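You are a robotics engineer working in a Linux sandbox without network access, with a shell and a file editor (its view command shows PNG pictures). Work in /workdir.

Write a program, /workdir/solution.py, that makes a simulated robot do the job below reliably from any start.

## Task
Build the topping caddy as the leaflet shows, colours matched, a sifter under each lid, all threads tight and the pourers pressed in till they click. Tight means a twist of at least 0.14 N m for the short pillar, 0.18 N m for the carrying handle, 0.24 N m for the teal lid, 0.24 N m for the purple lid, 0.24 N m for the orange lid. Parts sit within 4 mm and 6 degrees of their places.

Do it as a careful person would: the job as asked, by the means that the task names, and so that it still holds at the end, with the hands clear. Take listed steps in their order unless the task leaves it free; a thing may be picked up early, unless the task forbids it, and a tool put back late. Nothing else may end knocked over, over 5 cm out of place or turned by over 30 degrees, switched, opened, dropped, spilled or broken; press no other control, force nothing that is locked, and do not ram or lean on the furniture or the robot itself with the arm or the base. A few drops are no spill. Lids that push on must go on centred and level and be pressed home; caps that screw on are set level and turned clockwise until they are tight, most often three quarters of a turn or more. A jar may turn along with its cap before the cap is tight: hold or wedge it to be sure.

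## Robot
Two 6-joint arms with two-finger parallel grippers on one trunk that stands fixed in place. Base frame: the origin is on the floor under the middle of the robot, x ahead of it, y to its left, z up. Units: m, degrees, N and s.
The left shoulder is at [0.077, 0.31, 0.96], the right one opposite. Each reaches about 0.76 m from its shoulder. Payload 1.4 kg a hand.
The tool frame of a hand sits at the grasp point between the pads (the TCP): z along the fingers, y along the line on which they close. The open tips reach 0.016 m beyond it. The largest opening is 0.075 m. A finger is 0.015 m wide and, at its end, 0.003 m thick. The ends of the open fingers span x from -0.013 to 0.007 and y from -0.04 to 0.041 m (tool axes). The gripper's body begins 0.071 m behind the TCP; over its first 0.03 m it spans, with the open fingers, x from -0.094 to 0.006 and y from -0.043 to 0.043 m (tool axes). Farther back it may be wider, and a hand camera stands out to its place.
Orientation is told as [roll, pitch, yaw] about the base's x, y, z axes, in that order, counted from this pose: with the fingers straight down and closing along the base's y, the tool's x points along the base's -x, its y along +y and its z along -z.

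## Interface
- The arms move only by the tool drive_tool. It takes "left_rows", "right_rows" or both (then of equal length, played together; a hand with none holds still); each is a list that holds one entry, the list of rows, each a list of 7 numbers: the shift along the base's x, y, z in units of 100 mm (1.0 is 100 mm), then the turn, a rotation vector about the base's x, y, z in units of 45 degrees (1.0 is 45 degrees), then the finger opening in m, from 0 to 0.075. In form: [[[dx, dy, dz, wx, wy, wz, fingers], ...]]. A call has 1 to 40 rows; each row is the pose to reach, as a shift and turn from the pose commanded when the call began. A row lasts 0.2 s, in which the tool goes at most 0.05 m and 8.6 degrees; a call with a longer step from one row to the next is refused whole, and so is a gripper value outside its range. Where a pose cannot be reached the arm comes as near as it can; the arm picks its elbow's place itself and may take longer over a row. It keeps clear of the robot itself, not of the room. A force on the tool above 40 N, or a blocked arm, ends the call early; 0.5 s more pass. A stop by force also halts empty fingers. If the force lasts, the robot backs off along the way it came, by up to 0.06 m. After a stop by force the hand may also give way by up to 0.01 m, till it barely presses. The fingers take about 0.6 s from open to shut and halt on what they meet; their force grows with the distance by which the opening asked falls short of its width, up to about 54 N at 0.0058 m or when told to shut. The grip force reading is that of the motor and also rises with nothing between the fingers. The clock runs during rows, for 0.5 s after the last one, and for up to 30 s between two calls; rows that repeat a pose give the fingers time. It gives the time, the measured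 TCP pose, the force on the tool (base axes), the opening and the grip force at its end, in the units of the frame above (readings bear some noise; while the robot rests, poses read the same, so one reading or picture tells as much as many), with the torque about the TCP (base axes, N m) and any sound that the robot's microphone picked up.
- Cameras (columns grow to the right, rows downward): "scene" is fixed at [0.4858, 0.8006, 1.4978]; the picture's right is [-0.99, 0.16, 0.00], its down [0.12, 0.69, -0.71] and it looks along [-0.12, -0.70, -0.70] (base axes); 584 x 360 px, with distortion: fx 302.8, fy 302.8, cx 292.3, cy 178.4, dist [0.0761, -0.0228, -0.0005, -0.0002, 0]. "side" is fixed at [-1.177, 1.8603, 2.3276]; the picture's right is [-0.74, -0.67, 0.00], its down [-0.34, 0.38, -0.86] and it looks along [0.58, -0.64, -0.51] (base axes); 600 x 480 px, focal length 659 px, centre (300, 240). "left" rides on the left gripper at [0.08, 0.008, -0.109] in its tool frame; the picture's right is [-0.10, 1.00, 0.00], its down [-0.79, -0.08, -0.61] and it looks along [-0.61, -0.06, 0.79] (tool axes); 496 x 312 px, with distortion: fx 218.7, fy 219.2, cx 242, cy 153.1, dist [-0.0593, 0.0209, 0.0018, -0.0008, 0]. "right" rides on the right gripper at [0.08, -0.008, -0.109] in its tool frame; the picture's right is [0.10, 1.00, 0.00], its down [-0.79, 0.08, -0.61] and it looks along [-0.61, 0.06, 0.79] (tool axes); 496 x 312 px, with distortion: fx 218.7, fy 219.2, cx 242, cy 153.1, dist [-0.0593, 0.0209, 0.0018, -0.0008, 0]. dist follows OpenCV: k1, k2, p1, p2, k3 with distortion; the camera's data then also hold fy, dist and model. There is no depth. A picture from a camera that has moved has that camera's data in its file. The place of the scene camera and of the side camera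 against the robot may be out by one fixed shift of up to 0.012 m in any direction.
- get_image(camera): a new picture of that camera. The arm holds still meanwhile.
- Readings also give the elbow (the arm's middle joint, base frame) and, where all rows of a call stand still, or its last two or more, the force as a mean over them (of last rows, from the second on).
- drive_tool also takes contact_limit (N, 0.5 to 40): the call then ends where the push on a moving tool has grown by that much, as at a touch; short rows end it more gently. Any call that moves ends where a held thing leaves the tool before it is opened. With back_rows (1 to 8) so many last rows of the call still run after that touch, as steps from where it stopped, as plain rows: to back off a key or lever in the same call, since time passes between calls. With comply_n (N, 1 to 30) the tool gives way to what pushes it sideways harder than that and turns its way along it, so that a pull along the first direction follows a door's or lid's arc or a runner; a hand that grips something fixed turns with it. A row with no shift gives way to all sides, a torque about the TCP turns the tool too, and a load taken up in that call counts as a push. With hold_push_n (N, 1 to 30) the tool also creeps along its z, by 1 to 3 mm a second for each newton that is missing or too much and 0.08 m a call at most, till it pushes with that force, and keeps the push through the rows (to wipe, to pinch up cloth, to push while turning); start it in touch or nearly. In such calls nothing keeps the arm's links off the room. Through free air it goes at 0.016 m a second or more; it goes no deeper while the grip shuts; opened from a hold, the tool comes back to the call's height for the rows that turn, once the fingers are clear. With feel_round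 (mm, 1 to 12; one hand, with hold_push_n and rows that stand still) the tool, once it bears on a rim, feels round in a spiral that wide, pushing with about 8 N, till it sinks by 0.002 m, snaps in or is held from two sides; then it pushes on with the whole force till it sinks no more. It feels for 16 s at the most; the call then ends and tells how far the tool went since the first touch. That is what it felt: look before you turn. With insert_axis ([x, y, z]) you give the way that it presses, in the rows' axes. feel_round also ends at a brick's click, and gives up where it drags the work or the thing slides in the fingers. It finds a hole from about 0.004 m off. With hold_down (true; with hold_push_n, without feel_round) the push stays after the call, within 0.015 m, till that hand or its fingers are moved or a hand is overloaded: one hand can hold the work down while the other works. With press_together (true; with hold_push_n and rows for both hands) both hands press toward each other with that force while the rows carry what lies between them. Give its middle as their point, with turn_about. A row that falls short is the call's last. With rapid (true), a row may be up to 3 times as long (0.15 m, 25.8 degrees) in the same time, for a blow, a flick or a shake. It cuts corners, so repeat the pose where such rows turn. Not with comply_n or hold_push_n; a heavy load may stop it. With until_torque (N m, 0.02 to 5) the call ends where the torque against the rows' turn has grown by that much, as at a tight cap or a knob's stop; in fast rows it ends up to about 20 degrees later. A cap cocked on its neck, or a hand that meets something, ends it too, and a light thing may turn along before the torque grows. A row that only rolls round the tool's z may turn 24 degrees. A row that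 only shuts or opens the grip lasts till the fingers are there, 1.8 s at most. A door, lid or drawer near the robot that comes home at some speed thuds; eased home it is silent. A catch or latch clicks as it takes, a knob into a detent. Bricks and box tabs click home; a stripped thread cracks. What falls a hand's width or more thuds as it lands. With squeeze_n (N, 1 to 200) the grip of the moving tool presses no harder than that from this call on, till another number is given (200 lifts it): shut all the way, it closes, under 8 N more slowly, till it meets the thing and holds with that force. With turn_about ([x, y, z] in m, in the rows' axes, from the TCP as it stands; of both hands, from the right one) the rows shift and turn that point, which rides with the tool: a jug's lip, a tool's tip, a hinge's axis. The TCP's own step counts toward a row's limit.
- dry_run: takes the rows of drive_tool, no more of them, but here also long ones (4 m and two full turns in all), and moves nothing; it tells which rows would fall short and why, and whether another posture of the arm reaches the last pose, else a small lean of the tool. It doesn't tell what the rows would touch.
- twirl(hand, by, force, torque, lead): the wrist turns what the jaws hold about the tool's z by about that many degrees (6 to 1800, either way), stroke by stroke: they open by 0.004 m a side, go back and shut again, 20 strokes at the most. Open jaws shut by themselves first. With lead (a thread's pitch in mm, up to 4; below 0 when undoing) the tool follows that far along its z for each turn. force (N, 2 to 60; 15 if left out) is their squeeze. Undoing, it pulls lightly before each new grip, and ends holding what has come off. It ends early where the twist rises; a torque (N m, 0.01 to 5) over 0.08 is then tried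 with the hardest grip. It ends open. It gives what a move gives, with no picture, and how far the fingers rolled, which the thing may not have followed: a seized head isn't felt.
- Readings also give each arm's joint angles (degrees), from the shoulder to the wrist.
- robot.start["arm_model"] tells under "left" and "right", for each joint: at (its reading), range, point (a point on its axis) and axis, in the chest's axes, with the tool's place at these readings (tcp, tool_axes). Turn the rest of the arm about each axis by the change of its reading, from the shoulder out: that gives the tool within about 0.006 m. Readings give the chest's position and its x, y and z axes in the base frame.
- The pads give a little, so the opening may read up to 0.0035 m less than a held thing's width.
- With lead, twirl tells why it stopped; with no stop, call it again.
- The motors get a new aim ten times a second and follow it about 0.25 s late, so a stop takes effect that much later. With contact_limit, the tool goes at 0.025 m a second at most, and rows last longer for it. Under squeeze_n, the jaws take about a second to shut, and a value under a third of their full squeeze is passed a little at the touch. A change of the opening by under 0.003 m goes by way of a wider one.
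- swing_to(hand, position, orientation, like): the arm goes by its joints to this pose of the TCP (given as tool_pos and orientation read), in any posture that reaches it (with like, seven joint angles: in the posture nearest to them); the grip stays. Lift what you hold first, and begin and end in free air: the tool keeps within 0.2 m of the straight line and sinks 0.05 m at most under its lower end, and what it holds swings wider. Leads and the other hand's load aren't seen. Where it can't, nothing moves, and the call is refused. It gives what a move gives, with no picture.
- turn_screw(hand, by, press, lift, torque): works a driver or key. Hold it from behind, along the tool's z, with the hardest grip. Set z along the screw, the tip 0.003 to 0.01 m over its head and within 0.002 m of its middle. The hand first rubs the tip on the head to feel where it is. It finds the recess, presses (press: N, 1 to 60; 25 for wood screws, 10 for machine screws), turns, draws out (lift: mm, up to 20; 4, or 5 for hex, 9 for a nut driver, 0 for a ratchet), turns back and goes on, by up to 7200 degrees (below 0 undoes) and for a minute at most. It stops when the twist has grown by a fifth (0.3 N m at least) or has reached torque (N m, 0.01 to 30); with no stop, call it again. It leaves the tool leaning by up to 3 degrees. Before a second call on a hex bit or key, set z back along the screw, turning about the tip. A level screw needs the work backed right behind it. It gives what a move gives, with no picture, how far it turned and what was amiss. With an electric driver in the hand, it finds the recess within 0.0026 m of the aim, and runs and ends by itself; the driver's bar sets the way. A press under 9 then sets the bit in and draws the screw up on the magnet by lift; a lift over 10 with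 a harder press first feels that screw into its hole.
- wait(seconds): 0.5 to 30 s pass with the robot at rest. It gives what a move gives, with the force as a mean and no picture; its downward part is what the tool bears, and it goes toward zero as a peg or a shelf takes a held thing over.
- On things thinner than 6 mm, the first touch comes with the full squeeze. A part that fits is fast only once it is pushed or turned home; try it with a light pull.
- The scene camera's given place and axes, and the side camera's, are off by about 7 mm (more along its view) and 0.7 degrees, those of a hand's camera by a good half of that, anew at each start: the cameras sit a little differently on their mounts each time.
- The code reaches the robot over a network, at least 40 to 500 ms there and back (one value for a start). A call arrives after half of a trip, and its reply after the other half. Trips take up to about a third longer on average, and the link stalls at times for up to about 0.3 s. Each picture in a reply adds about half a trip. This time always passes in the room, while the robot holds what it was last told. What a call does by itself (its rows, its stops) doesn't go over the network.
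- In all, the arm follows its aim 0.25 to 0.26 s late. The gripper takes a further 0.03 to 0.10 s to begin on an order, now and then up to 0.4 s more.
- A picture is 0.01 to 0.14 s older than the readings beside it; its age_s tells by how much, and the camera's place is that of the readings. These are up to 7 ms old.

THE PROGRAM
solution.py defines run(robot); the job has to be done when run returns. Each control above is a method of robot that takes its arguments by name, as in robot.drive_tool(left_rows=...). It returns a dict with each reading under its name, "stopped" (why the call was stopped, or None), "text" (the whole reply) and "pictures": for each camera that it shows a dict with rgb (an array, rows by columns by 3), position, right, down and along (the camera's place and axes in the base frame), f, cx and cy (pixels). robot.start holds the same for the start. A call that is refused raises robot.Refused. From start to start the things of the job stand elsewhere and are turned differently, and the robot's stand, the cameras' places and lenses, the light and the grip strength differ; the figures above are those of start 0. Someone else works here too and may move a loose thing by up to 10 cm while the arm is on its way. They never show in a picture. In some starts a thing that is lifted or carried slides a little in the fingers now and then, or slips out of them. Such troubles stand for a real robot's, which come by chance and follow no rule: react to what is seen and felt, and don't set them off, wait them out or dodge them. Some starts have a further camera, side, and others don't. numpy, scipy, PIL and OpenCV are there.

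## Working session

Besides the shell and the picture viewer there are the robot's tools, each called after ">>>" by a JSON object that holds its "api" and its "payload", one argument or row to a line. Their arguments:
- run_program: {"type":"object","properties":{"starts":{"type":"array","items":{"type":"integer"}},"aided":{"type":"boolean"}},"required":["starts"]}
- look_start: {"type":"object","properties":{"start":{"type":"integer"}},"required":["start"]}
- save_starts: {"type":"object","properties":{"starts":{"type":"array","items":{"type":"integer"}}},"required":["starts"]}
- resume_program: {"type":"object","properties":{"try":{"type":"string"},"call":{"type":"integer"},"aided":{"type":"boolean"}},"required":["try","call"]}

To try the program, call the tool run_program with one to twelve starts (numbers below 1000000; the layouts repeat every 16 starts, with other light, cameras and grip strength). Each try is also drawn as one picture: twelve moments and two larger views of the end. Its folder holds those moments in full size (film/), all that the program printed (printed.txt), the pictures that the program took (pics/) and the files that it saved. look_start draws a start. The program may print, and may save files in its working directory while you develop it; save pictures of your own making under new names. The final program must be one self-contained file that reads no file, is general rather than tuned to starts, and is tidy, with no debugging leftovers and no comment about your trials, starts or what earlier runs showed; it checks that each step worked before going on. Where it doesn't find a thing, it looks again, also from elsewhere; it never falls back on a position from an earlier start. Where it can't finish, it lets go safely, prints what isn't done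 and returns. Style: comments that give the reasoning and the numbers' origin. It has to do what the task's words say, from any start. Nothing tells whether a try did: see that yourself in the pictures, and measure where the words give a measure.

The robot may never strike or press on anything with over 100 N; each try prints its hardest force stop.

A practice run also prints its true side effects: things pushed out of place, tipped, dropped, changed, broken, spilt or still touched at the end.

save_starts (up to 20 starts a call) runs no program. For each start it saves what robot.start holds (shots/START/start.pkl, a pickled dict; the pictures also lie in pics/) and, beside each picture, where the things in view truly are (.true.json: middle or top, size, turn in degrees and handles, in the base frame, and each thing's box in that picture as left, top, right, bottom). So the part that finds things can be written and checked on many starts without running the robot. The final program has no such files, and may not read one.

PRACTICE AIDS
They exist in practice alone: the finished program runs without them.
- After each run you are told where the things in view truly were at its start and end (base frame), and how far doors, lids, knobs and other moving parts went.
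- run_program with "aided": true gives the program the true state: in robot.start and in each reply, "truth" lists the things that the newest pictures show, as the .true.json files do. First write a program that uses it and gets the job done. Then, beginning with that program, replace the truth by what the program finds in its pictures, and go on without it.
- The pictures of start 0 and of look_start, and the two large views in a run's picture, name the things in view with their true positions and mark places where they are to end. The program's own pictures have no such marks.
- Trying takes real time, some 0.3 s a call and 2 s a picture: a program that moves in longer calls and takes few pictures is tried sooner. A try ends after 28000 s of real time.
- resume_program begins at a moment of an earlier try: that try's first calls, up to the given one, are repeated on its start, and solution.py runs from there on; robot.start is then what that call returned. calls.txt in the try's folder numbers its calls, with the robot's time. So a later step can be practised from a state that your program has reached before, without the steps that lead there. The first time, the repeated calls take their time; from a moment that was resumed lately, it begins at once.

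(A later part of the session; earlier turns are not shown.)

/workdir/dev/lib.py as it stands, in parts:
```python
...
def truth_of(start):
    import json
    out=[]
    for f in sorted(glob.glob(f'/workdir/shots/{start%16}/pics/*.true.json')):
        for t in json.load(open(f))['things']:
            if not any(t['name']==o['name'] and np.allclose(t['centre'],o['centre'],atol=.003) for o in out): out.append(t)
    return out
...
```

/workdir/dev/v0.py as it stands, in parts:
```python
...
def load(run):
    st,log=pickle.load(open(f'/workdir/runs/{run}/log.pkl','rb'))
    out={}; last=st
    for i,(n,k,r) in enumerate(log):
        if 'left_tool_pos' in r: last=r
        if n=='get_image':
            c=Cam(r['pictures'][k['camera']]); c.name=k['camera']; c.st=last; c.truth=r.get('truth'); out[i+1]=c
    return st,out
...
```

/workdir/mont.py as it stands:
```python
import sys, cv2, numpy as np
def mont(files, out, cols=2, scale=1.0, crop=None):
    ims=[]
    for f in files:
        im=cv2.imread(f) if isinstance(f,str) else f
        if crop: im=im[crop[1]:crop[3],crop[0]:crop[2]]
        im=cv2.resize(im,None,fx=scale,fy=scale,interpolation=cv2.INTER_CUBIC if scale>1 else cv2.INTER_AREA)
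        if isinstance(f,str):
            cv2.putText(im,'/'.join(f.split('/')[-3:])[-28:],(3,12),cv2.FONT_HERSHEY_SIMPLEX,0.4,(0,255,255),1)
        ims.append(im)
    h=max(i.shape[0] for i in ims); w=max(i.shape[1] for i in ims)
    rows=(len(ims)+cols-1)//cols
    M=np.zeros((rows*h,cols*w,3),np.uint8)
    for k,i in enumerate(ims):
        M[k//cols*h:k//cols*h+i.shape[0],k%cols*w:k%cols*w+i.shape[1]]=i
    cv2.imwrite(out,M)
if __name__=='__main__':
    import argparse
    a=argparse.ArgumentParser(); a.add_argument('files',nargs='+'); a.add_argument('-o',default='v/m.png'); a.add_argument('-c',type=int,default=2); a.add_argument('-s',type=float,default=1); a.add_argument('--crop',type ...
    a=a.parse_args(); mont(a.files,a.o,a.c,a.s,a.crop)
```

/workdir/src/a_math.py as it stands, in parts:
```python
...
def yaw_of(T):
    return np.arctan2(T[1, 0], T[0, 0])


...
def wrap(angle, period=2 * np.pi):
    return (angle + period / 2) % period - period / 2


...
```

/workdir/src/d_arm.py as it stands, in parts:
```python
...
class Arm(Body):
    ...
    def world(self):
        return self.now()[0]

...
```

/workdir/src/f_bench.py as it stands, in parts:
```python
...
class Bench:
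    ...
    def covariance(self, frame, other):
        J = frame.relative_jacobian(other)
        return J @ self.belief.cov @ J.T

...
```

```bash
cd /workdir/dev; cat lib.py dv.py rec.py mk.py ed.py ovs.py x3.py x5.py mock.py virt.py
```

```text
import glob,sys,pickle
for _f in sorted(glob.glob('/workdir/src/*.py')): exec(compile(open(_f).read(),_f,'exec'))
np.set_printoptions(suppress=True,linewidth=220,precision=3)
def overlay(pic,items,scale=2,crop=None,flip=True):
    im=cv2.resize(pic['rgb'][...,::-1],None,fx=scale,fy=scale,interpolation=cv2.INTER_CUBIC)
    for uv,col in items:
        for q in uv:
            if np.abs(q).max()<2000: cv2.circle(im,tuple((((q+.5)*scale-.5)*16).astype(int).tolist()),16,col,-1,cv2.LINE_AA,4)
    if crop: im=im[crop[1]*scale:crop[3]*scale,crop[0]*scale:crop[2]*scale]
    return cv2.rotate(im,cv2.ROTATE_180) if flip else im
sys.path.insert(0,'/workdir')
from mont import mont
def truth_of(start):
    import json
    out=[]
    for f in sorted(glob.glob(f'/workdir/shots/{start%16}/pics/*.true.json')):
        for t in json.load(open(f))['things']:
            if not any(t['name']==o['name'] and np.allclose(t['centre'],o['centre'],atol=.003) for o in out): out.append(t)
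    return out
TN={'base':'caddy base','plate':'guard plate','pillar':'short pillar','handle':'carrying handle'}
def compare(p,truth):
    n=TN.get(p.name,'sifter insert' if 'sifter' in p.name else p.name)
    c=[t for t in truth if t['name']==n]
    if not c: return None
    t=min(c,key=lambda t:length(np.array(t['centre'])-p.middle()))
    return (p.middle()-t['centre'])*1e3,t
def drawall(b,view,pic,scale=2,crop=None):
    items=[]
    for p in b.things():
        if p is b.rack: continue
        o=view.outline(p.shape.edges,p.world(),[s for k,g in b.screens(view.camera.parent).items() if k is not p for s in g])
        items.append((o[0],(0,255,0)))
    return overlay(pic,items,scale,crop)
def loadrun(run):
    f=glob.glob(f'/workdir/runs/{run}*/log.pkl')[0]
    return pickle.load(open(f,'rb'))
def alltruth(st,log):
    out=[]
    for r in [st]+[x[2] for x in log]:
        for t in r.get('truth') or []:
            if not any(t['name']==o['name'] and np.allclose(t['centre'],o['centre'],atol=.003) for o in out): out.append(t)
    return out
class Fake:
    def get_image(s,camera): return s.next
def relook(run,note):
    st,log=loadrun(run); r=Fake(); r.start=st; b=Bench(r); b.note=lambda *a:note(b,*a)
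    for i,(n,k,rep) in enumerate(log):
        if 'left_tool_pos' in rep:
            for a in b.arms: a.read(rep)
        if n=='get_image':
            r.next=rep; b.i=i; b.pic=rep['pictures'][k['camera']]; b.look(b.left if k['camera']=='left' else b.right)
    return b,alltruth(st,log)
exec(compile(open('/workdir/dev/dv.py').read(),'dv.py','exec'))
# helpers for experiments
import os,glob
U=np.repeat([MM,DEG],3)
def ckpt(b,name):
    r=b.robot; n=b.__dict__.pop('note',None); b.robot=None
    t=[x[2]['time_s'] for x in r.log if 'time_s' in x[2]]
    pickle.dump(b,open(f'ck_{name}.pkl','wb')); b.robot=r
    if n: b.note=n
    print(f'## checkpoint {name} call {len(r.log)} t={t[-1] if t else 0}')
def restore(r,run,name,cls):
    b=pickle.load(open(glob.glob(f'/workdir/runs/{run}*/ck_{name}.pkl')[0],'rb')); b.robot=r; b.__class__=cls
    for a in b.arms: a.read(r.start)
    b.base.shape,b.plate.shape,b.pillar.shape,b.handle.shape,b.rack.shape=BASE,PLATE,PILLAR,HANDLE,RACK
    for s in b.sifters: s.shape=SIFTER
    for d,f in ((b.cruets,cruet_shape),(b.pourers,pourer_shape),(b.shakers,shaker_shape),(b.lids,lid_shape)):
        for c in d: d[c].shape=f(c)
    return b
def tru(b,p,label=''):
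    c=compare(p,getattr(b.robot,'latest',[]))
    print(' ',label,p.name,*(('belief-truth',c[0].round(1),'truth',c[1]['centre'],c[1]['yaw'],c[1]['tilt'],'belief yaw %.0f tilt %.1f'%(yaw_of(p.world())/DEG,tilt_of(p.world())/DEG)) if c else ['no truth']))
def last(b): return [x[2] for x in b.robot.log if 'time_s' in x[2]][-1]
def show(*Ss):
    for i,l in enumerate(LEANS): print('%3.0f'%(l/DEG),*[''.join('.' if v<=0 else str(min(9,int(v*10))) for v in S[i]) for S in Ss])
def tr(b,p):
    if isinstance(p,str): t=[t for t in b.robot.latest if t['name']==p]; t=t[0] if t else None
    else: c=compare(p,getattr(b.robot,'latest',[])); t=c and c[1]
    return '%s %s %s'%((np.array(t['centre'])*1e3).round().astype(int),t['yaw'],t['tilt']) if t else '?'
def st(b,arm,label='',*names):
    r=last(b)
    extra=[l[:110] for l in r['text'].split('\n') if l.split(':')[0].split('_')[0] not in('left','right','time','chest position','chest axes') and 'joints allow' not in l]
    print(' ',label,'z %.1f h %.1f'%((arm.world()[2,3]-TABLE)/MM,heading_of(arm.world())/DEG),'F',r[arm.side+'_wrist_force'],r[arm.side+'_ft_torque'],'w',r[arm.side+'_grip_width'],r[arm.side+'_gripper_force'],*[tr(b,n) for n in names],extra or '')
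def verbose(b,parts,more=()):
    def note(what,*a):
        if what=='measure' and a[1] in parts and a[2].shown: f=a[2]; print('    see',a[0].camera.parent.side[0],a[1].name,'%d/%d'%(f.matched,f.shown),'s %.1f'%f.surprise(),(f.nudge/U).round(1))
        if what=='plan': print('plan',a[0].name,'%.2f'%a[1],a[2].arm.side,'h %.0f lean %.0f head %.0f -> %.0f'%(a[2].grip.height/MM,a[2].lean/DEG,a[2].heading/DEG,a[3].heading/DEG))
        if what=='twist': print('    twist',a[2],'%.1f'%(heading_of(a[0].world())/DEG),tr(b,a[1]),*[tr(b,m) for m in more])
        if what=='stroke': print('    stroke %.0f'%(heading_of(a[0].world())/DEG),last(b)[a[0].side+'_ft_torque'][2],'STOP' if last(b)['stopped'] else '',tr(b,a[1]),*[tr(b,m) for m in more])
        if what=='doubt': print('    doubt %.2f at %.0f'%(a[0]/MM,a[1]/DEG))
        if what=='lowered': print('    lowered',(a[2].offset(a[1])/MM).round(1),tr(b,a[1]),tr(b,a[2].parent))
    b.note=note
def weigh(b,arm):
    f=np.mean([b.call('wait',seconds=.5)[arm.side+'_wrist_force'] for _ in range(1)],0); print('  force',f,'sag',(arm.sag/DEG).round(2))
def job(b,part,seat,more=()):
    verbose(b,[part],more); take,give=b.plan(part,seat); b.pick(take,part); weigh(b,take.arm); b.insert(give,part,seat); return give
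def done(b,hold,part,seat):
    print('left',b.leave(hold,part,seat),(seat.offset(part)/MM).round(1),tr(b,part),tr(b,seat.parent),tr(b,b.base)); b.park(hold.arm)
def watch(b):
    """saves an overlay for each look"""
    os.makedirs('ov',exist_ok=True); old=b.note
    def note(what,*a):
        old(what,*a)
        if what=='look':
            pic=b.robot.log[-1][2]['pictures'][a[0].camera.parent.side]
            cv2.imwrite('ov/%03d.jpg'%len(b.robot.log),drawall(b,a[0],pic))
    b.note=note
def job(b,part,seat,more=()):
    verbose(b,[part],more); watch(b); take,give=b.plan(part,seat); b.pick(take,part); weigh(b,take.arm); b.insert(give,part,seat); return give
def nm(p): return p.name.replace(' ','_')
def err(b,p,ref=None):
    """belief minus truth of p relative to ref, mm"""
    L=getattr(b.robot,'latest',[]); c=compare(p,L); d=ref and compare(ref,L)
    if not c: return '?'
    return str((c[0]-(d[0] if d else 0)).round().astype(int)).replace('  ',' ')+'t%s'%c[1]['tilt']
def logged(b):
    cur={}
    def P(*a): print('[%d]'%len(b.robot.log),*a)
    def note(what,*a):
        if what=='plan':
            cur['p']=a[0]; P('plan',a[0].name,'%.2f'%a[1],*([a[2].arm.side,'h %.0f lean %.0f head %.0f -> %.0f'%(a[2].grip.height/MM,a[2].lean/DEG,a[2].heading/DEG,a[3].heading/DEG)] if a[1] else []))
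        if what=='measure' and a[2].shown and (a[1] is cur.get('p') or a[1].carrier() or a[1] is cur.get('s')):
            f=a[2]; P('   see',a[0].camera.parent.side[0],a[1].name,'%d/%d'%(f.matched,f.shown),'s %.1f'%f.surprise(),(f.nudge/U).round(1))
        if what=='twist': print('     twist',a[2],'%.1f'%(heading_of(a[0].world())/DEG),tr(b,a[1]),tr(b,a[1].parent))
        if what=='stroke': P('   stroke %.0f'%(heading_of(a[0].world())/DEG),last(b)[a[0].side+'_ft_torque'][2],last(b)[a[0].side+'_wrist_force'],'STOP' if last(b)['stopped'] else '',tr(b,a[1]),tr(b,a[1].parent))
        if what=='doubt': print('    doubt %.2f at %.0f'%(a[0]/MM,a[1]/DEG))
        if what=='lowered': P('   lowered to %.1f'%(a[3]/MM),(a[2].offset(a[1])/MM).round(1),'err',err(b,a[1],a[2].parent),'F',last(b)[a[0].side+'_wrist_force'])
        if what=='drag': P('   drag',(a[0]/U).round(1),tr(b,b.base),tr(b,b.pillar))
        if what=='press': P('   press',a[3],b.snaps,(a[2].offset(a[1])/MM).round(1))
        if what=='meeting': P('   meeting',a[0],a[1])
        if what=='drive' and a[1]['stopped'] and 'torque' not in a[1]['stopped']: P('   STOPPED',a[1]['stopped'])
        if what=='drive':
            h=[l for l in a[1]['text'].split('\n') if l.startswith('heard')]
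            if h: P('   ',h)
    b.note=note; watch(b)
    def checkpoint(name,*extra):
        b.extra=extra; del b.checkpoint; ckpt(b,'%s_%s'%(nm(cur['p']) if 'p' in cur else '',name)); b.checkpoint=checkpoint
    b.checkpoint=checkpoint; b.cur=cur
def restore(r,run,name,cls=None):
    b=pickle.load(open(glob.glob(f'/workdir/runs/{run}*/ck_{name}.pkl')[0],'rb')); b.robot=r; b.__class__=Job
    for a in b.arms: a.read(r.start)
    b.base.shape,b.plate.shape,b.pillar.shape,b.handle.shape,b.rack.shape=BASE,PLATE,PILLAR,HANDLE,RACK
    for s in b.sifters: s.shape=SIFTER
    for d,f in ((b.cruets,cruet_shape),(b.pourers,pourer_shape),(b.shakers,shaker_shape),(b.lids,lid_shape)):
        for c in d: d[c].shape=f(c)
    old=b.__dict__.get('cur',{}); logged(b); b.cur.update(old); return b
def rest(b,until=None):
    for part,seat,finish in b.steps():
        if part.seat: continue
        s=seat(); b.cur['s']=s.parent; b.fit(part,s,finish)
        print('  DONE',part.name,(s.offset(part)/MM).round(1),tr(b,part),tr(b,s.parent),tr(b,b.base)); b.checkpoint('done')
        if part.name==until: break
def handgap(TR,wR,TL,wL):
    A=[(s,TR@T) for s,T in hand_solids('right',wR)]; B=[(s,TL@T) for s,T in hand_solids('left',wL)]
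    best=(9,)
    for i,(a,Ta) in enumerate(A):
        for j,(s,T) in enumerate(B):
            best=min(best,(s.distance(apply(inverse(T)@Ta,a.skin)).min(),i,j))
    return '%.0f(%d,%d)'%(best[0]/MM,*best[1:])
import time
def logged(b):
    cur=b.__dict__.get('cur',{}); t0=time.time()
    def P(*a): print('[%d]'%len(b.robot.log),*a)
    def note(what,*a):
        if what=='plan':
            cur['p']=a[0]; P('plan',a[0].name,'%.2f'%a[1],*([a[2].arm.side,'h %.0f lean %.0f head %.0f -> %.0f'%(a[2].grip.height/MM,a[2].lean/DEG,a[2].heading/DEG,a[3].heading/DEG)] if a[1] else []))
        if what=='measure' and a[2].shown and (a[1] is cur.get('p') or a[1].carrier() or a[1] is b.base or a[2].shown>14 and a[2].surprise()>=5):
            f=a[2]; P('   see',a[0].camera.parent.side[0],a[1].name,'%d/%d'%(f.matched,f.shown),'s %.1f'%f.surprise(),(f.nudge/U).round(1))
        if what=='twist': print('     twist',a[2],'%.1f'%(heading_of(a[0].world())/DEG),tr(b,a[1]),tr(b,a[1].parent))
        if what=='stroke': P('   stroke %.0f'%(heading_of(a[0].world())/DEG),last(b)[a[0].side+'_ft_torque'][2],last(b)[a[0].side+'_wrist_force'],'STOP' if last(b)['stopped'] else '',tr(b,a[1]),tr(b,a[1].parent))
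        if what=='doubt': print('    doubt %.2f at %.0f'%(a[0]/MM,a[1]/DEG))
        if what=='lowered': P('   lowered to %.1f'%(a[3]/MM),(a[2].offset(a[1])/MM).round(1),'err',err(b,a[1],a[2].parent),'F',last(b)[a[0].side+'_wrist_force'])
        if what=='drag': P('   drag',(a[0]/U).round(1),tr(b,b.base),tr(b,b.pillar))
        if what=='press': P('   press',a[3],b.snaps,(a[2].offset(a[1])/MM).round(1))
        if what=='meeting': P('   meeting %.2f'%a[0],a[1].foot,'%.0f %.0f'%(a[1].heading/DEG,a[1].facing/DEG))
        if what=='drive' and a[1]['stopped'] and 'torque' not in a[1]['stopped']: P('   STOPPED',a[1]['stopped'])
        if what=='drive':
            h=[l for l in a[1]['text'].split('\n') if l.startswith('heard')]
            if h: P('   ',h)
        if what=='trouble': P('TROUBLE',a[0]); b.checkpoint('trouble%d'%len(b.robot.log))
        if what=='done':
            p=a[0]; P('DONE',p.name,p.seat and (p.seat.offset(p)/MM).round(1),tr(b,p),p.parent and tr(b,p.parent),tr(b,b.base),'wall %.0f cpu %.0f'%(time.time()-t0,time.process_time())); b.checkpoint('done%d'%b.done)
    b.note=note; watch(b)
    def checkpoint(name,*extra):
        b.extra=extra; del b.checkpoint; ckpt(b,name if name[:4] in('done','trou','surv') else '%s_%s'%(nm(cur['p']),name)); b.checkpoint=checkpoint
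    b.checkpoint=checkpoint; b.cur=cur
def whole(r,b=None):
    if b is None: b=Job(r); logged(b)
    g=dict(globals()); g['Job']=lambda r:b
    type(run)(run.__code__,g)(r)
    if b.done<22: raise RuntimeError('stopped at step %d'%b.done)
# development wrapper: records all calls, so that a try can be replayed offline
import pickle,time,copy
class Recorder:
    def __init__(s,robot): s._r=robot; s.start=robot.start; s.Refused=robot.Refused; s.log=[]; s.truth={}; s.take(robot.start)
    def take(s,r):
        if r.get('truth') is not None:
            s.latest=r['truth']
    def __getattr__(s,name):
        if name.startswith('_') or name=='latest': raise AttributeError(name)
        f=getattr(s._r,name)
        def g(**k):
            r=f(**k); s.log.append((name,k,r)); s.take(r); return r
        return g
    def save(s): pickle.dump((s.start,s.log),open('log.pkl','wb'))
# usage: mk.py experiment.py   -> solution.py runs dev/<experiment> on top of src
import sys
open('/workdir/solution.py','w').write(f'''import sys; sys.path.insert(0,'/workdir/dev')
import lib, rec, traceback
exec(compile(open('/workdir/dev/{sys.argv[1]}').read(),'{sys.argv[1]}','exec'),lib.__dict__)
def run(robot):
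    r=rec.Recorder(robot)
    out=sys.stdout; sys.stdout=open('log.txt','w',buffering=1); end='ok'
    try: lib.experiment(r)
    except Exception as x: traceback.print_exc(file=sys.stdout); end=repr(x)[:150]
    finally: r.save(); sys.stdout.close(); sys.stdout=out; print(end)
''')
class Ed:
    def __init__(s,f): s.f='/workdir/src/'+f; s.s=open(s.f).read()
    def rep(s,a,b):
        assert a in s.s,('missing',a)
        s.s=s.s.replace(a,b); s.save(); return s
    def cut(s,a,b,new):
        i=s.s.index(a); j=s.s.index(b,i+1) if b else len(s.s); s.s=s.s[:i]+new+s.s[j:]; s.save(); return s
    def save(s): open(s.f,'w').write(s.s)
import cv2,sys,glob,numpy as np
# ovs.py RUN:i[:x0,y0,x1,y1] ...
ims=[]
for a in sys.argv[1:]:
    r,i,*c=a.split(':'); run=glob.glob(f'/workdir/runs/{r}*')[0]; im=cv2.imread(f'{run}/ov/{int(i):03d}.jpg'); x0,y0,x1,y1=map(int,c[0].split(',')) if c else (236,150,756,624)
    im=cv2.resize(im[y0:y1,x0:x1],(460,420)); cv2.putText(im,r[-2:]+':'+i,(4,14),0,.5,(0,0,255)); ims.append(im)
while len(ims)%3: ims.append(ims[0]*0)
cv2.imwrite('/workdir/v/a.png',np.vstack([np.hstack(ims[i:i+3]) for i in range(0,len(ims),3)]))
def experiment(r):
    whole(r)
def drop(b,part,h,rng,spot=None):
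    for s in ([spot] if spot is not None else rng.permutation(b.free_spots(part)[:25])):
        score,take,give=b.plan(part,Seat(None,s,0,h,0,0))
        if score: break
    else: print('no plan',part.name); return
    arm=take.arm; b.pick(take,part)
    T=b.tool_for(part,pose(s+Z*h),give.heading); a=rng.uniform(0,7); v=np.array([np.cos(a),np.sin(a),0])*.022
    b.travel(arm,shifted(T,-2*v))
    b.drive(arm,arm.solve([shifted(T,k*v) for k in (-1.5,-.5,.5,1.5,2.5,3,3)]),[0,OPEN,OPEN,OPEN,OPEN,OPEN,OPEN])
    arm.held,arm.load=None,0; b.call('wait',seconds=2)
    n=TN.get(part.name,'sifter insert' if 'sifter' in part.name else part.name)
    c=[t for t in b.robot.latest if t['name']==n]; t=min(c,key=lambda t:length(np.array(t['centre'])-s)) if c else None
    print('DROP',part.name,'h %.0f'%(h/MM),'at',s,'->',t and (t['centre'],t['yaw'],t['tilt']))
    b.parts.remove(part); P=np.array(t['centre']) if t and t['centre'][2]>.7 else s
    for turn,el in ((0,58),(40,45)): b.glance(b.nearer_arm(P),P,.3,turn*DEG,el*DEG)
    c=[t for t in b.robot.latest if t['name']==n]; print('   later',[(t['centre'],t['yaw'],t['tilt']) for t in c],len(b.robot.log))
    b.checkpoint('done_drop%d'%len(b.robot.log))
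def experiment(r):
    b=Job(r); logged(b); b.survey(); steps=list(b.steps()); k=int(os.getcwd().split('start')[-1].split('/')[0]) if 'start' in os.getcwd() else int(r.start['left_tool_pos'][0]*1e4); print(os.getcwd(),k); rng=np.random.default_rng(k)
    for s in steps[:3]: b.fit(s); b.done+=1; b.note('done',s.part)
    L=[b.pourers['red'],b.shakers['teal'],b.lids['orange'],b.sifters[0],b.cruets['green'],b.pourers['green'],b.handle,b.shakers['purple'],b.cruets['red'],b.lids['teal'],b.sifters[1],b.pourers['yellow']]
    for p in L:
        try: drop(b,p,rng.uniform(.05,.15),rng)
        except Trouble as x: print('T',x); b.free_hands()
# logic test without the simulator: an ideal robot and eyes that always agree
from virt import *
import random,traceback
class Refused(Exception): pass
class Mock(Job):
    calls=0; turnt=0; pfail=0
    def call(self,control,**k):
        self.calls+=1; side=[s for s in('left','right') if s+'_rows' in k][0]; arm=getattr(self,side); rows=np.array(k[side+'_rows'][0])
        assert len(rows)<=40 and 0<=rows[:,6].min() and rows[:,6].max()<=.075
        d=np.diff(rows[:,:6],axis=0,prepend=np.zeros((1,6))); assert np.linalg.norm(d[:,:3],axis=1).max()<.5 and np.linalg.norm(d[:,3:],axis=1).max()*45<8.6
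        stop=None
        if 'until_torque' in k:
            self.turnt+=1
            if self.turnt%3==0: stop='torque'; rows=rows[:2]
        T=nudged(arm.command,rows[-1,:6]*np.repeat([.1,45*DEG],3)); q=arm.ideal_solve(T)
        if (q<arm.limits[:,0]).any() or (q>arm.limits[:,1]).any(): print('LIMIT',side,(q/DEG).round())
        arm.note(T); arm.width=max(rows[-1,6],getattr(arm,'on',0) if rows[-1,6]==0 else 0)
        self.snaps+=1
        return {'stopped':stop,'text':'',side+'_ft_torque':[0,0,.6]}
    def grasp(self,hold,part):
        hold.arm.on=hold.grip.width
        if random.random()<self.pfail/(2 if part.shape.kind=='shaker' else 10): hold.arm.on=0
        super().grasp(hold,part)
    def look(self,arm,chief=()):
        self.calls+=1; self.belief.cov*=.5; self.belief.cov+=1e-12*np.eye(len(self.belief.cov))
        for p in self.missing(): p.known=True; p.sightings=2
        v=random.random()>self.pfail
        return {p:v for p in self.parts}
    def lower(self,*a): return super().lower(*a) and random.random()>self.pfail*3
    def route(self,arm,goal,ignore,margin):
        w=super().route(arm,goal,ignore,margin)
        if not w and margin<MARGIN: print('NOWAY',arm.side,self.clearance(arm,np.array([arm.posture(),goal])),arm.world()[:3,3],[f.name for f in traceback.extract_stack()[-7:-1]])
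        return w
    def note(self,what,*a):
        if what=='done': print(self.done,a[0].name,self.calls,end='; ',flush=True)
for n in map(int,sys.argv[2:]):
    random.seed(n); b=setup(n); b.__class__=Mock; b.pfail=float(sys.argv[1]); b.robot.Refused=Refused; b.belief.cov*=0.01
    t=time.time()
    try: whole(None,b)
    except Exception: traceback.print_exc()
    print('%.0fs'%(time.time()-t))
# virtual execution of the plan on the true layouts
from lib import *
import sys,time
def setup(n):
    s0=pickle.load(open('/workdir/shots/0/start.pkl','rb')); r=Fake(); r.start=s0; b=Job(r); truth=truth_of(n); sift=[t for t in truth if t['name']=='sifter insert']
    f=glob.glob(f'/workdir/runs/028_start{n+16}/ck_survey.pkl') or glob.glob('/workdir/runs/009_start0/ck_survey.pkl'); old=pickle.load(open(f[0],'rb'))
    off=np.array([t for t in truth if t['name']=='carrying handle'][0]['centre'])-old.handle.world()[:3,3]
    for p,o in zip(b.parts,old.parts):
        c=[t for t in truth if t['name']==TN.get(p.name,p.name)]
        t=c[0] if c else (sift.pop() if 'sifter' in p.name and sift else None)
        if t is None: t=dict(centre=o.world()[:3,3]+off if o.world()[1,3]<0 else [.4,-.33],yaw=0)
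        p.local=upright([*t['centre'][:2],p.foot],t['yaw']*DEG)
        p.known=True; p.sightings=3
    b.place_rack(); return b
if __name__=='__main__':
  for n in map(int,sys.argv[1:]):
    b=setup(n); t0=time.time(); out=[]; print(n,end=' ')
    for part,seat,fin,way in b.steps():
        seat=seat(); s,take,give=b.plan(part,seat)
        o='%s%s %.1f'%(part.name[0] if ' ' in part.name else '',part.shape.kind[:3],s)+(' %s%d'%(take.arm.side[0].upper(),take.lean/DEG) if s else ' XXX')
        part.parent,part.local,part.seat=seat.parent,pose(seat.at),seat
        if part is b.pillar:
            W=b.way_to_work(); T=W[-1]; b.base.local=T
        if part.shape.kind=='lid': b.parts=[p for p in b.parts if p is part or p.parent is not part.parent]
        if way and s:
            try:
                M=[]; b.note=lambda w,*a: w=='meeting' and M.append(' M%.1f %s %d %d'%(a[0],(a[1].foot*100).round().astype(int),a[1].heading/DEG,a[1].facing/DEG))
                b.meeting(give,part); o+=M[0]
            except Trouble as x: o+=str(x)
            s=.1
        if s<.6 or part.shape.kind=='sifter': out.append(o)
    print(' | '.join(out),'%.0fs'%(time.time()-t0),flush=True)
```

```bash
cd /workdir; ls runs; ls runs/035_start34; sed -n 1,200p runs/035_start40/log.txt | cut -c1-220 | tail -120
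```

```text
002_start0
003_start0
004_start0
005_start0
006_start0
006_start3
006_start7
007_start0
007_start3
008_start0
009_start0
010_start0
011_start0
012_start0
013_start0
014_start0
015_start0
016_start0
017_start0
018_start0
019_start0
020_start0
021_start0
022_start0
023_start0
024_start0
025_start0
026_start0
027_start0
028_start17
028_start18
028_start19
028_start20
028_start21
028_start22
028_start23
028_start24
028_start25
028_start26
028_start27
028_start28
029_start32
029_start33
030_start0
031_start0
032_start0
033_start32
034_start33
034_start34
034_start35
034_start36
034_start37
034_start38
034_start39
034_start40
035_start34
035_start37
035_start40
calls.txt
ck_done1.pkl
ck_done2.pkl
ck_done3.pkl
ck_done_drop169.pkl
ck_done_drop190.pkl
ck_done_drop203.pkl
ck_done_drop218.pkl
ck_pillar_in.pkl
ck_plate_in.pkl
film
film.png
log.pkl
log.txt
ov
pics
printed.txt
solution.py
[6]    see l base 256/260 s 1.1 [-1.9 -1.2  2.3 -0.  -0.1 -0. ]
[8]    see l base 293/297 s 1.1 [-0.5 -1.2  0.6 -0.1  0.1  0. ]
[14]    see l base 184/193 s 1.2 [ 0.7 -1.4  0.5 -0.  -0.1 -0.1]
[17]    see r base 370/383 s 0.0 [ 0.1  0.1 -0.2 -0.  -0.   0.1]
[19]    see r base 169/174 s 0.6 [-0.1 -1.1  0.1 -0.1 -0.1  0.1]
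[21]    see r base 134/139 s 1.3 [-2.  -0.7 -1.3 -0.1  0.2  0.2]
/workdir/runs/035_start40 40
[28] plan pillar 1.00 left h 19 lean 30 head -47 -> -28
[30]    see l pillar 77/81 s 3.3 [-0.1 -0.1  0.4 -0.4 -0.2 -5.9]
[36]    see l base 478/482 s 1.4 [ 1.2 -0.4  0.6 -0.  -0.  -0. ]
[36]    see l pillar 57/62 s 1.8 [ 4.2 -2.3 -1.3  0.1  0.6 -1.6]
    doubt 0.74 at 150
[38]    see r base 288/307 s 1.7 [ 0.9  2.  -0.7  0.1  0.   0.1]
[38]    see r pillar 13/14 s 1.6 [ 3.6  7.8 -3.   0.2 -0.5  0.7]
[42]    lowered to 4.0 [ 0.1 -0.3  9.1] err [-2 1 0]t1 F [-0.9, 0.7, 6.8]
[43]    lowered to 4.0 [-0.3 -2.8  5. ] err [-2 1 1]t0 F [2.0, -2.5, -1.3]
## checkpoint pillar_in call 43 t=87.0
[44]    stroke -124 0.04 [-2.0, 0.9, 0.6]  [493  70 796] 176.0 0 [493  70 757] -110.0 0
[49]    stroke -94 0.02 [-0.9, 0.3, 0.8]  [494  70 796] 25.0 0 [494  70 757] -110.0 0
[54]    stroke -95 0.0 [-1.4, 0.4, 1.4]  [494  70 796] -94.0 0 [494  70 757] -110.0 0
[59]    stroke -95 0.0 [-1.7, 0.1, 0.3]  [493  70 795] 145.0 0 [493  70 757] -110.0 0
[64]    stroke -95 0.01 [0.0, -0.7, 1.9]  [493  69 795] 25.0 0 [493  69 757] -110.0 0
[69]    stroke -95 0.03 [-1.1, 0.1, 1.3]  [493  69 795] -95.0 0 [493  69 757] -110.0 0
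[74]    stroke -95 0.05 [-4.9, 1.7, 2.1]  [493  69 794] 145.0 0 [493  69 757] -110.0 0
[79]    stroke -95 0.08 [-1.0, 0.8, 1.0]  [492  69 794] 26.0 0 [492  69 757] -110.0 0
[84]    stroke -95 0.05 [-1.8, -0.1, 1.3]  [491  69 794] -95.0 0 [491  69 757] -110.0 0
[89]    stroke -95 0.01 [-1.9, 0.6, 1.9]  [491  69 793] 144.0 0 [491  69 757] -110.0 0
[94]    stroke -95 0.06 [-1.8, -0.7, 0.9]  [491  69 793] 23.0 0 [491  69 757] -110.0 0
[99]    stroke -76 -0.16 [1.8, -0.8, 1.0] STOP [491  69 793] -78.0 0 [491  69 757] -110.0 0
     twist 0.17 -81.4 [491  69 793] -82.0 0 [491  69 757] -110.0 0
     twist 0.21 -87.0 [491  69 793] -88.0 0 [491  69 757] -110.0 0
     twist 0.41 -91.6 [491  71 793] -91.0 0 [491  71 757] -112.0 0
[106]    see l base 413/423 s 1.7 [-0.3  2.6 -0.3 -0.1  0.  -2. ]
[106]    see l pillar 63/63 s 3.5 [ -0.   -0.3  -0.3  -2.7  -0.  -11.4]
[106] DONE pillar [-0.3 -0.  -0.3] [491  71 793] -91.0 0 [491  71 757] -112.0 0 [491  71 757] -112.0 0 wall 336 cpu 11
## checkpoint done1 call 106 t=265.7
[106] plan base 0.99 left h 43 lean 30 head -57 -> -48
[108]    see l base 469/475 s 0.8 [-0.2  0.3  0.3  0.   0.   0.1]
[115]    see l pillar 64/75 s 1.1 [-0.4  0.3 -1.   0.1 -0.3 -0.3]
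[115]    see l base 440/457 s 1.0 [ 0.1 -0.   0.3  0.   0.2  0.1]
     twist 0.27 -52.2 [421 -33 793] -83.0 0 [421 -33 757] -104.0 0
     twist 0.21 -56.5 [421 -33 793] -83.0 0 [421 -33 757] -104.0 0
     twist 0.11 -62.6 [421 -33 793] -83.0 0 [421 -33 757] -104.0 0
     twist -0.03 -68.7 [421 -33 793] -83.0 0 [421 -33 757] -104.0 0
[128]    see l base 442/462 s 0.9 [-0.4  0.6  0.6 -0.1  0.  -1. ]
Traceback (most recent call last):
  File "solution.py", line 7, in run
    try: lib.experiment(r)
         ~~~~~~~~~~~~~~^^^
  File "x5.py", line 20, in experiment
    TN={'base':'caddy base','plate':'guard plate','pillar':'short pillar','handle':'carrying handle'}
                            ^^^^^^^^
  File "/workdir/src/i_job.py", line 224, in fit
    return step.finish()
           ~~~~~~~~~~~^^
  File "/workdir/src/i_job.py", line 109, in move_base
    raise Undone('the pillar came loose')
lib.Undone: the pillar came loose
```

```bash
cd /workdir/dev; cat > hx.py <<'E'
from lib import *
import json
for f in sorted(glob.glob('/workdir/runs/03[34]*/ck_survey.pkl')):
    b=pickle.load(open(f,'rb')); n=int(f.split('start')[1].split('/')[0])
    t=[t for t in truth_of(n) if t['name']=='short pillar']
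    print(n, '%.0f'%(yaw_of(b.pillar.world())/DEG), t and t[0]['yaw'], t and '%.0f'%(wrap(yaw_of(b.pillar.world())-t[0]['yaw']*DEG,60*DEG)/DEG), '%.1f'%(np.sqrt(b.covariance(b.pillar,None)[5,5])/DEG))
E
python3 hx.py; python3 ovs.py 035_start40:106 035_start40:108 035_start34:113 035_start37:107 034_start33:30 034_start35:30; grep -h "see . pillar" ../runs/034*/log.txt | head -60
```

```text
33 -86 -56.0 30 1.1
34 17 -54.0 11 1.5
35 -85 -117.0 -28 1.3
36 -86 -57.0 -29 1.1
37 -49 -82.0 -27 1.2
38 -93 -58.0 25 1.3
39 -88 -59.0 -29 1.0
40 -62 -96.0 -26 1.6
[38]    see l pillar 68/81 s 0.6 [-0.2  0.5  0.6 -0.2  0.2 -0.2]
[44]    see l pillar 32/69 s 1.0 [-2.6  1.6  2.7 -0.1 -0.3  1.1]
[46]    see r pillar 17/17 s 0.8 [ 1.6  3.3 -1.2  0.  -0.8  1. ]
[131]    see l pillar 28/60 s 4.4 [19.7  3.1  3.5 -1.4  0.2 13.8]
[134]    see l pillar 32/70 s 4.6 [ 7.4  3.3  7.3 -0.3  0.4 19.7]
[141]    see l pillar 31/56 s 2.5 [14.7  7.1 -4.2 -0.8  0.2 -0.5]
[155]    see l pillar 54/63 s 1.7 [ 1.4 -0.3 -1.7 -0.1 -0.  20.3]
[33]    see l pillar 63/79 s 5.3 [ 3.8 -0.6 -3.1 -1.5  0.4  1.2]
[41]    see r pillar 53/57 s 1.5 [-0.9 -1.2  3.   1.3 -0.6 -3.2]
[44]    see r pillar 76/80 s 2.3 [ 0.8 -0.1 -1.  -0.8  0.9 -2.5]
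[50]    see r pillar 41/67 s 2.3 [-0.2 -1.3  0.5 -1.6 -2.2  0.4]
[52]    see l pillar 16/17 s 1.9 [-2.7  1.6  1.1  0.4  0.6 -0.3]
[125]    see r pillar 41/68 s 3.7 [ -1.4 -17.6   0.3  -0.1   1.3 -28.4]
[131]    see l pillar 24/29 s 0.6 [ 0.5 -0.3 -0.8 -0.5 -0.   1.7]
[134]    see r pillar 46/62 s 0.6 [-0.2 -0.4  0.5  0.5 -0.3  1. ]
[146]    see r pillar 45/82 s 2.4 [-9.1 -9.3  7.1 -0.5  0.5 -7. ]
[149]    see r pillar 38/87 s 4.2 [  4.  -19.5   8.6   1.3   2.1  31. ]
[152]    see r pillar 43/73 s 2.3 [-5.6 -4.   2.6  0.4  0.4 27.9]
[158]    see l pillar 17/27 s 0.6 [ 2.7 -1.8 -5.1 -0.1  0.5 -1.3]
[161]    see l pillar 63/71 s 2.5 [ 1.6 -0.3 -1.1  0.9 -0.4  0.1]
[177]    see l pillar 26/85 s 3.1 [-19.9   6.6   4.    0.3  -0.6   1.5]
[183]    see l pillar 24/27 s 1.4 [ 0.7 -0.8 -1.3  0.6 -0.9 15.8]
[186]    see l pillar 51/57 s 1.3 [ 0.6 -1.  -1.8 -0.  -0.3  0.2]
[198]    see l pillar 29/43 s 2.9 [13.9 -8.4 -8.3 -1.1  0.8 -6.2]
[37]    see l pillar 75/85 s 2.5 [-1.1  2.8  1.2 -0.5 -0.1 -2.3]
[44]    see l pillar 34/63 s 2.4 [ 1.6 -0.   1.5 -1.9  0.1  0.7]
[46]    see r pillar 16/21 s 2.0 [ 1.8 -6.2  3.9 -0.2  0.5  1. ]
[115]    see l pillar 31/66 s 4.3 [8.3 6.5 5.1 1.2 1.  9.7]
[122]    see l pillar 37/67 s 4.7 [  2.7  -6.6   6.3   2.3   0.4 -24.3]
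[129]    see l pillar 31/81 s 3.5 [-10.1  -9.6   5.6   1.9   0.6  29. ]
[136]    see l pillar 29/67 s 2.0 [-1.1  7.3  0.7  0.2 -0.1 14.8]
[143]    see l pillar 32/73 s 3.6 [  1.   -6.3   0.6  -0.5  -0.4 -56.2]
[155]    see l pillar 63/70 s 1.8 [ 0.9 -0.  -1.2 -0.1 -0.3 18.9]
[46]    see l pillar 78/81 s 0.7 [ 0.4 -0.2 -0.2  0.2  0.4 -0.3]
[52]    see l pillar 21/71 s 2.8 [-10.3   6.3   9.8  -0.5   0.   -0.2]
[53]    see l pillar 28/44 s 1.7 [-2.6  1.7  3.1 -2.8 -4.7  1.9]
[65]    see l pillar 22/47 s 2.5 [ 8.1 -5.1 -5.7 -0.1  2.7  1.4]
[74]    see l pillar 24/48 s 2.4 [ 7.2 -4.5 -5.5  0.4  3.4  1.4]
[83]    see l pillar 34/46 s 1.6 [ 5.5 -3.4 -3.8  1.3  2.2  1.2]
[93]    see l pillar 29/44 s 1.1 [ 0.5 -0.6  0.5  1.2 -0.  -1. ]
[99]    see l pillar 81/83 s 0.8 [ 0.6 -0.8 -0.9 -0.2 -0.  -2.3]
[102]    see l pillar 35/39 s 0.4 [ 0.5 -2.5 -2.7 -0.3 -0.3  0.3]
[105]    see r pillar 29/36 s 1.9 [  2.7   5.  -13.1   1.2  -0.2  -0.3]
[107]    see r pillar 57/71 s 2.5 [ 1.4  3.2 -5.1  0.9 -0.8 -1.5]
[110]    see r pillar 74/80 s 0.7 [ 1.1  0.2 -1.2 -0.1 -0.  -0.6]
[116]    see r pillar 29/62 s 1.8 [-0.7 -3.3  3.  -0.7  1.6 -0.6]
[118]    see l pillar 14/15 s 0.7 [-2.1  0.9  0.1  0.6 -0.4 -0.4]
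[194]    see r pillar 63/75 s 1.1 [ 0.8 -1.2  0.  -0.2  1.2  6.8]
[197]    see r pillar 62/75 s 1.4 [-1.5  3.2 -0.8 -0.9  1.  -0.1]
[204]    see r pillar 47/61 s 1.7 [-1.   5.6 -0.4 -1.1 -0.3 -8.7]
[207]    see r pillar 47/69 s 1.5 [-1.1  4.4 -1.4 -0.7  0.  -8.7]
[210]    see r pillar 31/81 s 7.5 [ 16.3 -37.5   1.9   0.2   0.6  -2.9]
[213]    see r pillar 32/56 s 2.7 [ 7.5  0.3 -1.7  0.2 -1.1  1.3]
[219]    see r pillar 27/28 s 0.7 [ 2.9  2.4 -6.6  0.7  0.3 -0.2]
[222]    see l pillar 55/67 s 1.7 [ 3.  -2.5 -2.3  1.2  0.1 -1.3]
[239]    see l pillar 24/73 s 3.3 [-12.8   0.7   2.5   1.9  -1.5  19. ]
[242]    see l pillar 26/80 s 2.8 [ 2.6  7.7 -1.5 -1.6  0.9 -6.4]
[255]    see l pillar 64/71 s 1.8 [ 0.2  0.1 -0.8  0.2 -0.2  9.1]
[30]    see l pillar 64/79 s 1.5 [ 1.8 -3.8 -3.3 -1.1 -0.1  0.4]
[36]    see l pillar 33/65 s 1.2 [ 0.4 -0.2 -1.  -0.   1.4 -0.4][ WARN:0@0.018] global loadsave.cpp:275 findDecoder imread_('/workdir/runs/034_start33/ov/030.jpg'): can't open/read file: check file path/integrity
Traceback (most recent call last):
  File "/workdir/dev/ovs.py", line 6, in <module>
    im=cv2.resize(im[y0:y1,x0:x1],(460,420)); cv2.putText(im,r[-2:]+':'+i,(4,14),0,.5,(0,0,255)); ims.append(im)
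                  ~~^^^^^^^^^^^^^
TypeError: 'NoneType' object is not subscriptable
```

View /workdir/v/a.png

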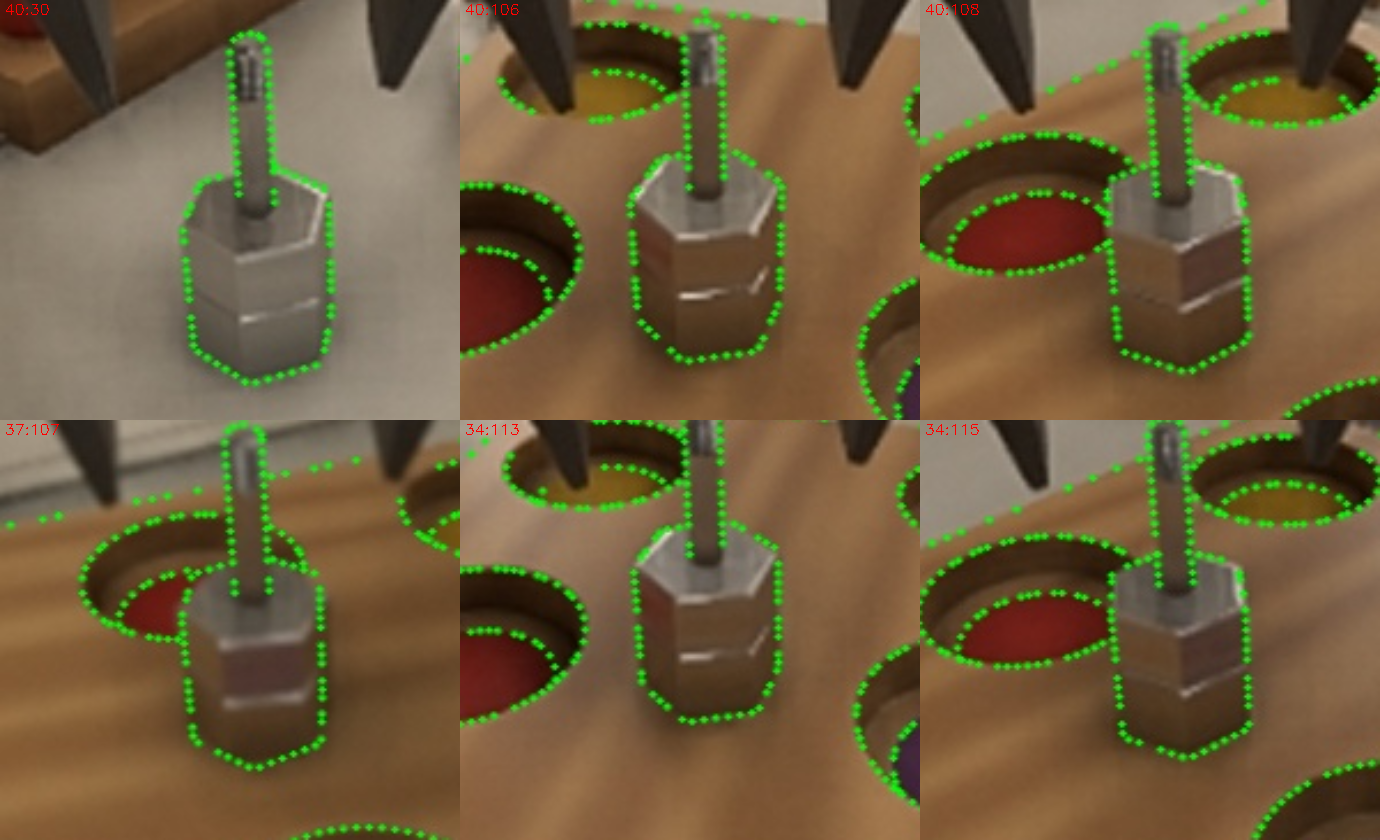

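```bash
cd /workdir; grep -n -B8 -A3 "TROUBLE" runs/034_start38/log.txt | cut -c1-200 | head -60; echo ......; grep -n -B8 -A3 "TROUBLE" runs/034_start39/log.txt | cut -c1-200 | head -40; grep -l "slipped" runs/*/log.txt; grep -c "not where it was" runs/0[23]*/log.txt | grep -v ":0"
```

```text
36-[68]    see l pillar 39/66 s 5.5 [ -1.6  -6.6   2.   -6.5 -10.6  -1.5]
37-[69]    see l base 523/525 s 1.9 [-0.9  0.4  0.8  0.   0.  -0. ]
38-[69]    see l pillar 40/64 s 6.0 [  0.   -7.5   1.5  -9.4 -16.6  -2.2]
39-    doubt 2.89 at 159
40-[74]    lowered to 4.0 [ 1.   2.7 15.8] err [-2 1 11]t11 F [2.9, -0.4, 6.3]
41-[75]    lowered to 4.0 [-0.3  2.4 16.3] err [-2 2 11]t11 F [4.6, -3.0, 1.7]
42-[76]    lowered to 4.0 [-0.9 -2.1 16.1] err [-7 3 11]t12 F [2.7, -2.0, 1.4]
43-the pillar does not go in; trying again
44:[77] TROUBLE the pillar does not go in
45-## checkpoint trouble77 call 77 t=186.5
46-[79]    see l pillar 23/57 s 4.4 [  1.1  -7.9 -19.1 -20.2 -15.4   1.3]
47-[80]    see l pillar 35/62 s 4.9 [ -0.8 -13.3 -30.6  -5.1  -3.3   1.1]
--
91-[182]    drag [-1.2 -0.2 -0.2  0.1  0.1  4.2] [425  41 757] -107.0 0 [425  41 793] 5.0 0
92-[185]    see r pillar 66/80 s 0.7 [ 1.2 -1.5 -0.1 -0.4 -0.2  2.2]
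93-[185]    see r base 356/423 s 3.5 [-0.5  1.1  0.5 -0.  -0.1 -5. ]
94-[185]    drag [ 0.1 -0.2 -0.1  0.   0.1  2.9] [424  41 757] -106.0 0 [424  41 793] 10.0 0
95-[189]    drag [ -0.2 -50.2  -0.1   0.    0.1   2.9] [423  41 757] -106.0 0 [423  41 793] 10.0 0
96-[192]    see r pillar 44/58 s 1.6 [-0.9  4.5  0.2  0.2 -0.5 -7.8]
97-[192]    see r base 375/443 s 5.8 [ 0.5 -5.6 -0.2 -0.   0.1  7.2]
98-the base did not follow the hand; trying again
99:[192] TROUBLE the base did not follow the hand
100-## checkpoint trouble192 call 192 t=486.7
101-[198]    see r base 406/436 s 2.1 [-0.4 -4.5 -0.2  0.   0.1  7.1]
102-[198]    see r pillar 30/39 s 1.2 [-0.6 -0.5  0.8  0.3 -0.6  2.1]
--
272-[478]    see l purple shaker 33/60 s 3.4 [ 2.6 -1.1  0.4  0.9  0.8 -0. ]
273-[478] DONE purple shaker [-0.   2.2  0.3] [372   9 796] -68.0 0 [421  -5 757] -106.0 0 [421  -5 757] -106.0 0 wall 1110 cpu 41
274-## checkpoint done10 call 478 t=1146.7
275-[478] plan orange shaker 0.83 right h 68 lean 60 head 41 -> 47
276-[481]    see r orange shaker 69/83 s 1.0 [-0.8 -0.6  0.3  0.1  0.4 -0.4]
277-[487]    STOPPED stopped in row 14 (right hand): the held thing left the tool; the commanded pose is now the measured one
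278-[487]     ['heard: thud']
279-the orange shaker slipped out of the fingers; trying again
280:[487] TROUBLE the orange shaker slipped out of the fingers
281-## checkpoint trouble487 call 487 t=1175.3
282-[490]    see r base 64/91 s 0.6 [-0.1 -0.8 -0.8 -0.   0.   0.3]
283-[492]    see l base 55/69 s 1.4 [ 0.9 -0.6 -0.5 -0.   0.  -0.3]
--
352-## checkpoint sifter_3_in call 587 t=1410.2
353-[591]    see l base 37/39 s 0.8 [ 0.3 -0.3 -0.8  0.  -0.   0.1]
354-[591]    see l sifter 3 24/24 s 1.9 [-0.8  1.4  2.5  0.8  0.8 -1.7]
355-[591] DONE sifter 3 [ 0.4 -0.4  0.2] [392  84 841] -127.0 0 [392  85 796] -59.0 0 [421  -5 757] -106.0 0 wall 1448 cpu 62
356-## checkpoint done15 call 591 t=1414.5
357-[591] plan purple lid 0.73 left h 14 lean 45 head -55 -> 9
358-[593]    see l purple lid 58/84 s 0.4 [-0.3  0.6  0.3  0.2  0.3  0. ]
359-the purple lid is not where it was; trying again
360:[593] TROUBLE the purple lid is not where it was
361-## checkpoint trouble593 call 593 t=1421.0
362-[598]    see r base 23/26 s 1.0 [ 0.4 -1.1  0.1  0.  -0.  -0. ]
363-[600]    see r base 42/47 s 0.7 [-0.5 -0.4 -0.4 -0.   0.   0. ]
364-[600]    see r purple lid 72/79 s 1.3 [-0.4 -0.1  0.8 -1.1  1.6 -0.2]
365-[601] plan purple lid 0.66 right h 14 lean 45 head -59 -> 15
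366-[603]    see r purple lid 57/84 s 1.4 [ 0.7  0.1 -0.2 -0.   0.4  0.1]
367-the purple lid is not where it was; trying again
368:[603] TROUBLE the purple lid is not where it was
369-## checkpoint trouble603 call 603 t=1450.1
370-[608]    see r base 15/17 s 1.3 [ 0.3 -1.7  0.5 -0.  -0.   0. ]
371-[610]    see r base 40/43 s 0.9 [-0.1 -0.4 -0.7  0.   0.1 -0.1]
372-[610]    see r purple lid 73/80 s 1.5 [-0.3 -0.1  0.5 -1.5  1.8 -0. ]
......
64-[166]    see l base 430/447 s 1.7 [  1.1  -0.2   0.5   0.1   0.  -11.1]
65-[170]    drag [-19.6 -52.3  -0.1  -0.1  -0.   15.6] [451  63 757] -118.0 0 [451  63 793] 18.0 0
66-[173]    see l pillar 40/77 s 1.4 [ -3.2  -5.4   2.9  -0.9   0.1 -10.3]
67-[173]    see l base 435/445 s 1.6 [  1.3   1.7   0.5  -0.    0.  -10.3]
68-[173]    drag [ 0.4 -6.8 -0.1 -0.  -0.  10.3] [431  18 757] -113.0 0 [431  18 793] 34.0 0
69-[176]    see l pillar 33/56 s 2.2 [-1.9  9.7 -5.3  0.4  0.1 -9.8]
70-[176]    see l base 427/444 s 12.1 [ 5.4 -2.5  0.8  0.   0.  -8.9]
71-the base did not follow the hand; trying again
72:[176] TROUBLE the base did not follow the hand
73-## checkpoint trouble176 call 176 t=438.8
74-[182]    see r base 440/475 s 2.5 [ 6.9 -1.6 -0.2 -0.1  0.  -8.7]
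75-[182]    see r pillar 22/27 s 0.9 [ 0.7  0.2 -1.1  0.6 -0.7  1.6]
--
308-## checkpoint sifter_2_in call 547 t=1256.1
309-[551]    see l base 11/11 s 0.7 [ 0.2  0.7 -0.3  0.   0.   0.2]
310-[551]    see l sifter 2 24/24 s 2.4 [ 0.3  0.3  1.7  0.9 -0.8  0.4]
311-[551] DONE sifter 2 [ 0.6 -0.6  0.3] [347 -50 841] -108.0 0 [346 -50 796] -57.0 0 [419  11 757] -106.0 0 wall 1110 cpu 54
312-## checkpoint done14 call 551 t=1260.4
313-[551] plan sifter 3 0.75 left h 18 lean 0 head 1 -> -144
314-[553]    see l sifter 3 17/24 s 1.6 [ 3.3 -0.1 -7.  -0.4 -3.7  0.1]
315-the sifter 3 is not where it was; trying again
316:[553] TROUBLE the sifter 3 is not where it was
317-## checkpoint trouble553 call 553 t=1266.6
318-[558]    see l base 38/38 s 0.7 [-1.1 -0.1 -0.1 -0.   0.1  0. ]
319-[560]    see l sifter 3 23/24 s 1.8 [-7.3 -2.2 14.  -2.6  2.9 -0.8]
--
331-## checkpoint sifter_3_in call 580 t=1323.7
332-[584]    see l base 30/30 s 0.4 [-0.2 -0.2 -0.4  0.   0.   0.1]
333-[584]    see l sifter 3 24/24 s 2.6 [-0.3  1.2  2.6  0.   1.   0.5]
334-[584] DONE sifter 3 [ 0.  -1.   0.3] [392  99 841] -98.0 0 [391 100 796] -49.0 0 [419  11 757] -106.0 0 wall 1157 cpu 60
335-## checkpoint done15 call 584 t=1328.0
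336-[584] plan purple lid 0.73 left h 14 lean 45 head -62 -> 11
337-[586]    see l purple lid 48/84 s 0.7 [0.  0.7 0.4 0.  0.2 0.1]
338-the purple lid is not where it was; trying again
339:[586] TROUBLE the purple lid is not where it was
340-## checkpoint trouble586 call 586 t=1335.7
341-[591]    see r base 16/17 s 0.5 [-0.1  0.3 -0.5 -0.  -0.   0.1]
342-[593]    see r base 35/35 s 0.2 [-0.3 -0.1 -0.1 -0.   0.   0. ]
--
360-[646]    stroke -36 0.01 [-4.0, -1.7, 8.0]  ? [370  26 796] 56.0 0
runs/034_start38/log.txt
runs/034_start39/log.txt
runs/034_start33/log.txt:4
runs/034_start34/log.txt:2
runs/034_start38/log.txt:8
runs/034_start39/log.txt:4
runs/035_start34/log.txt:1
```

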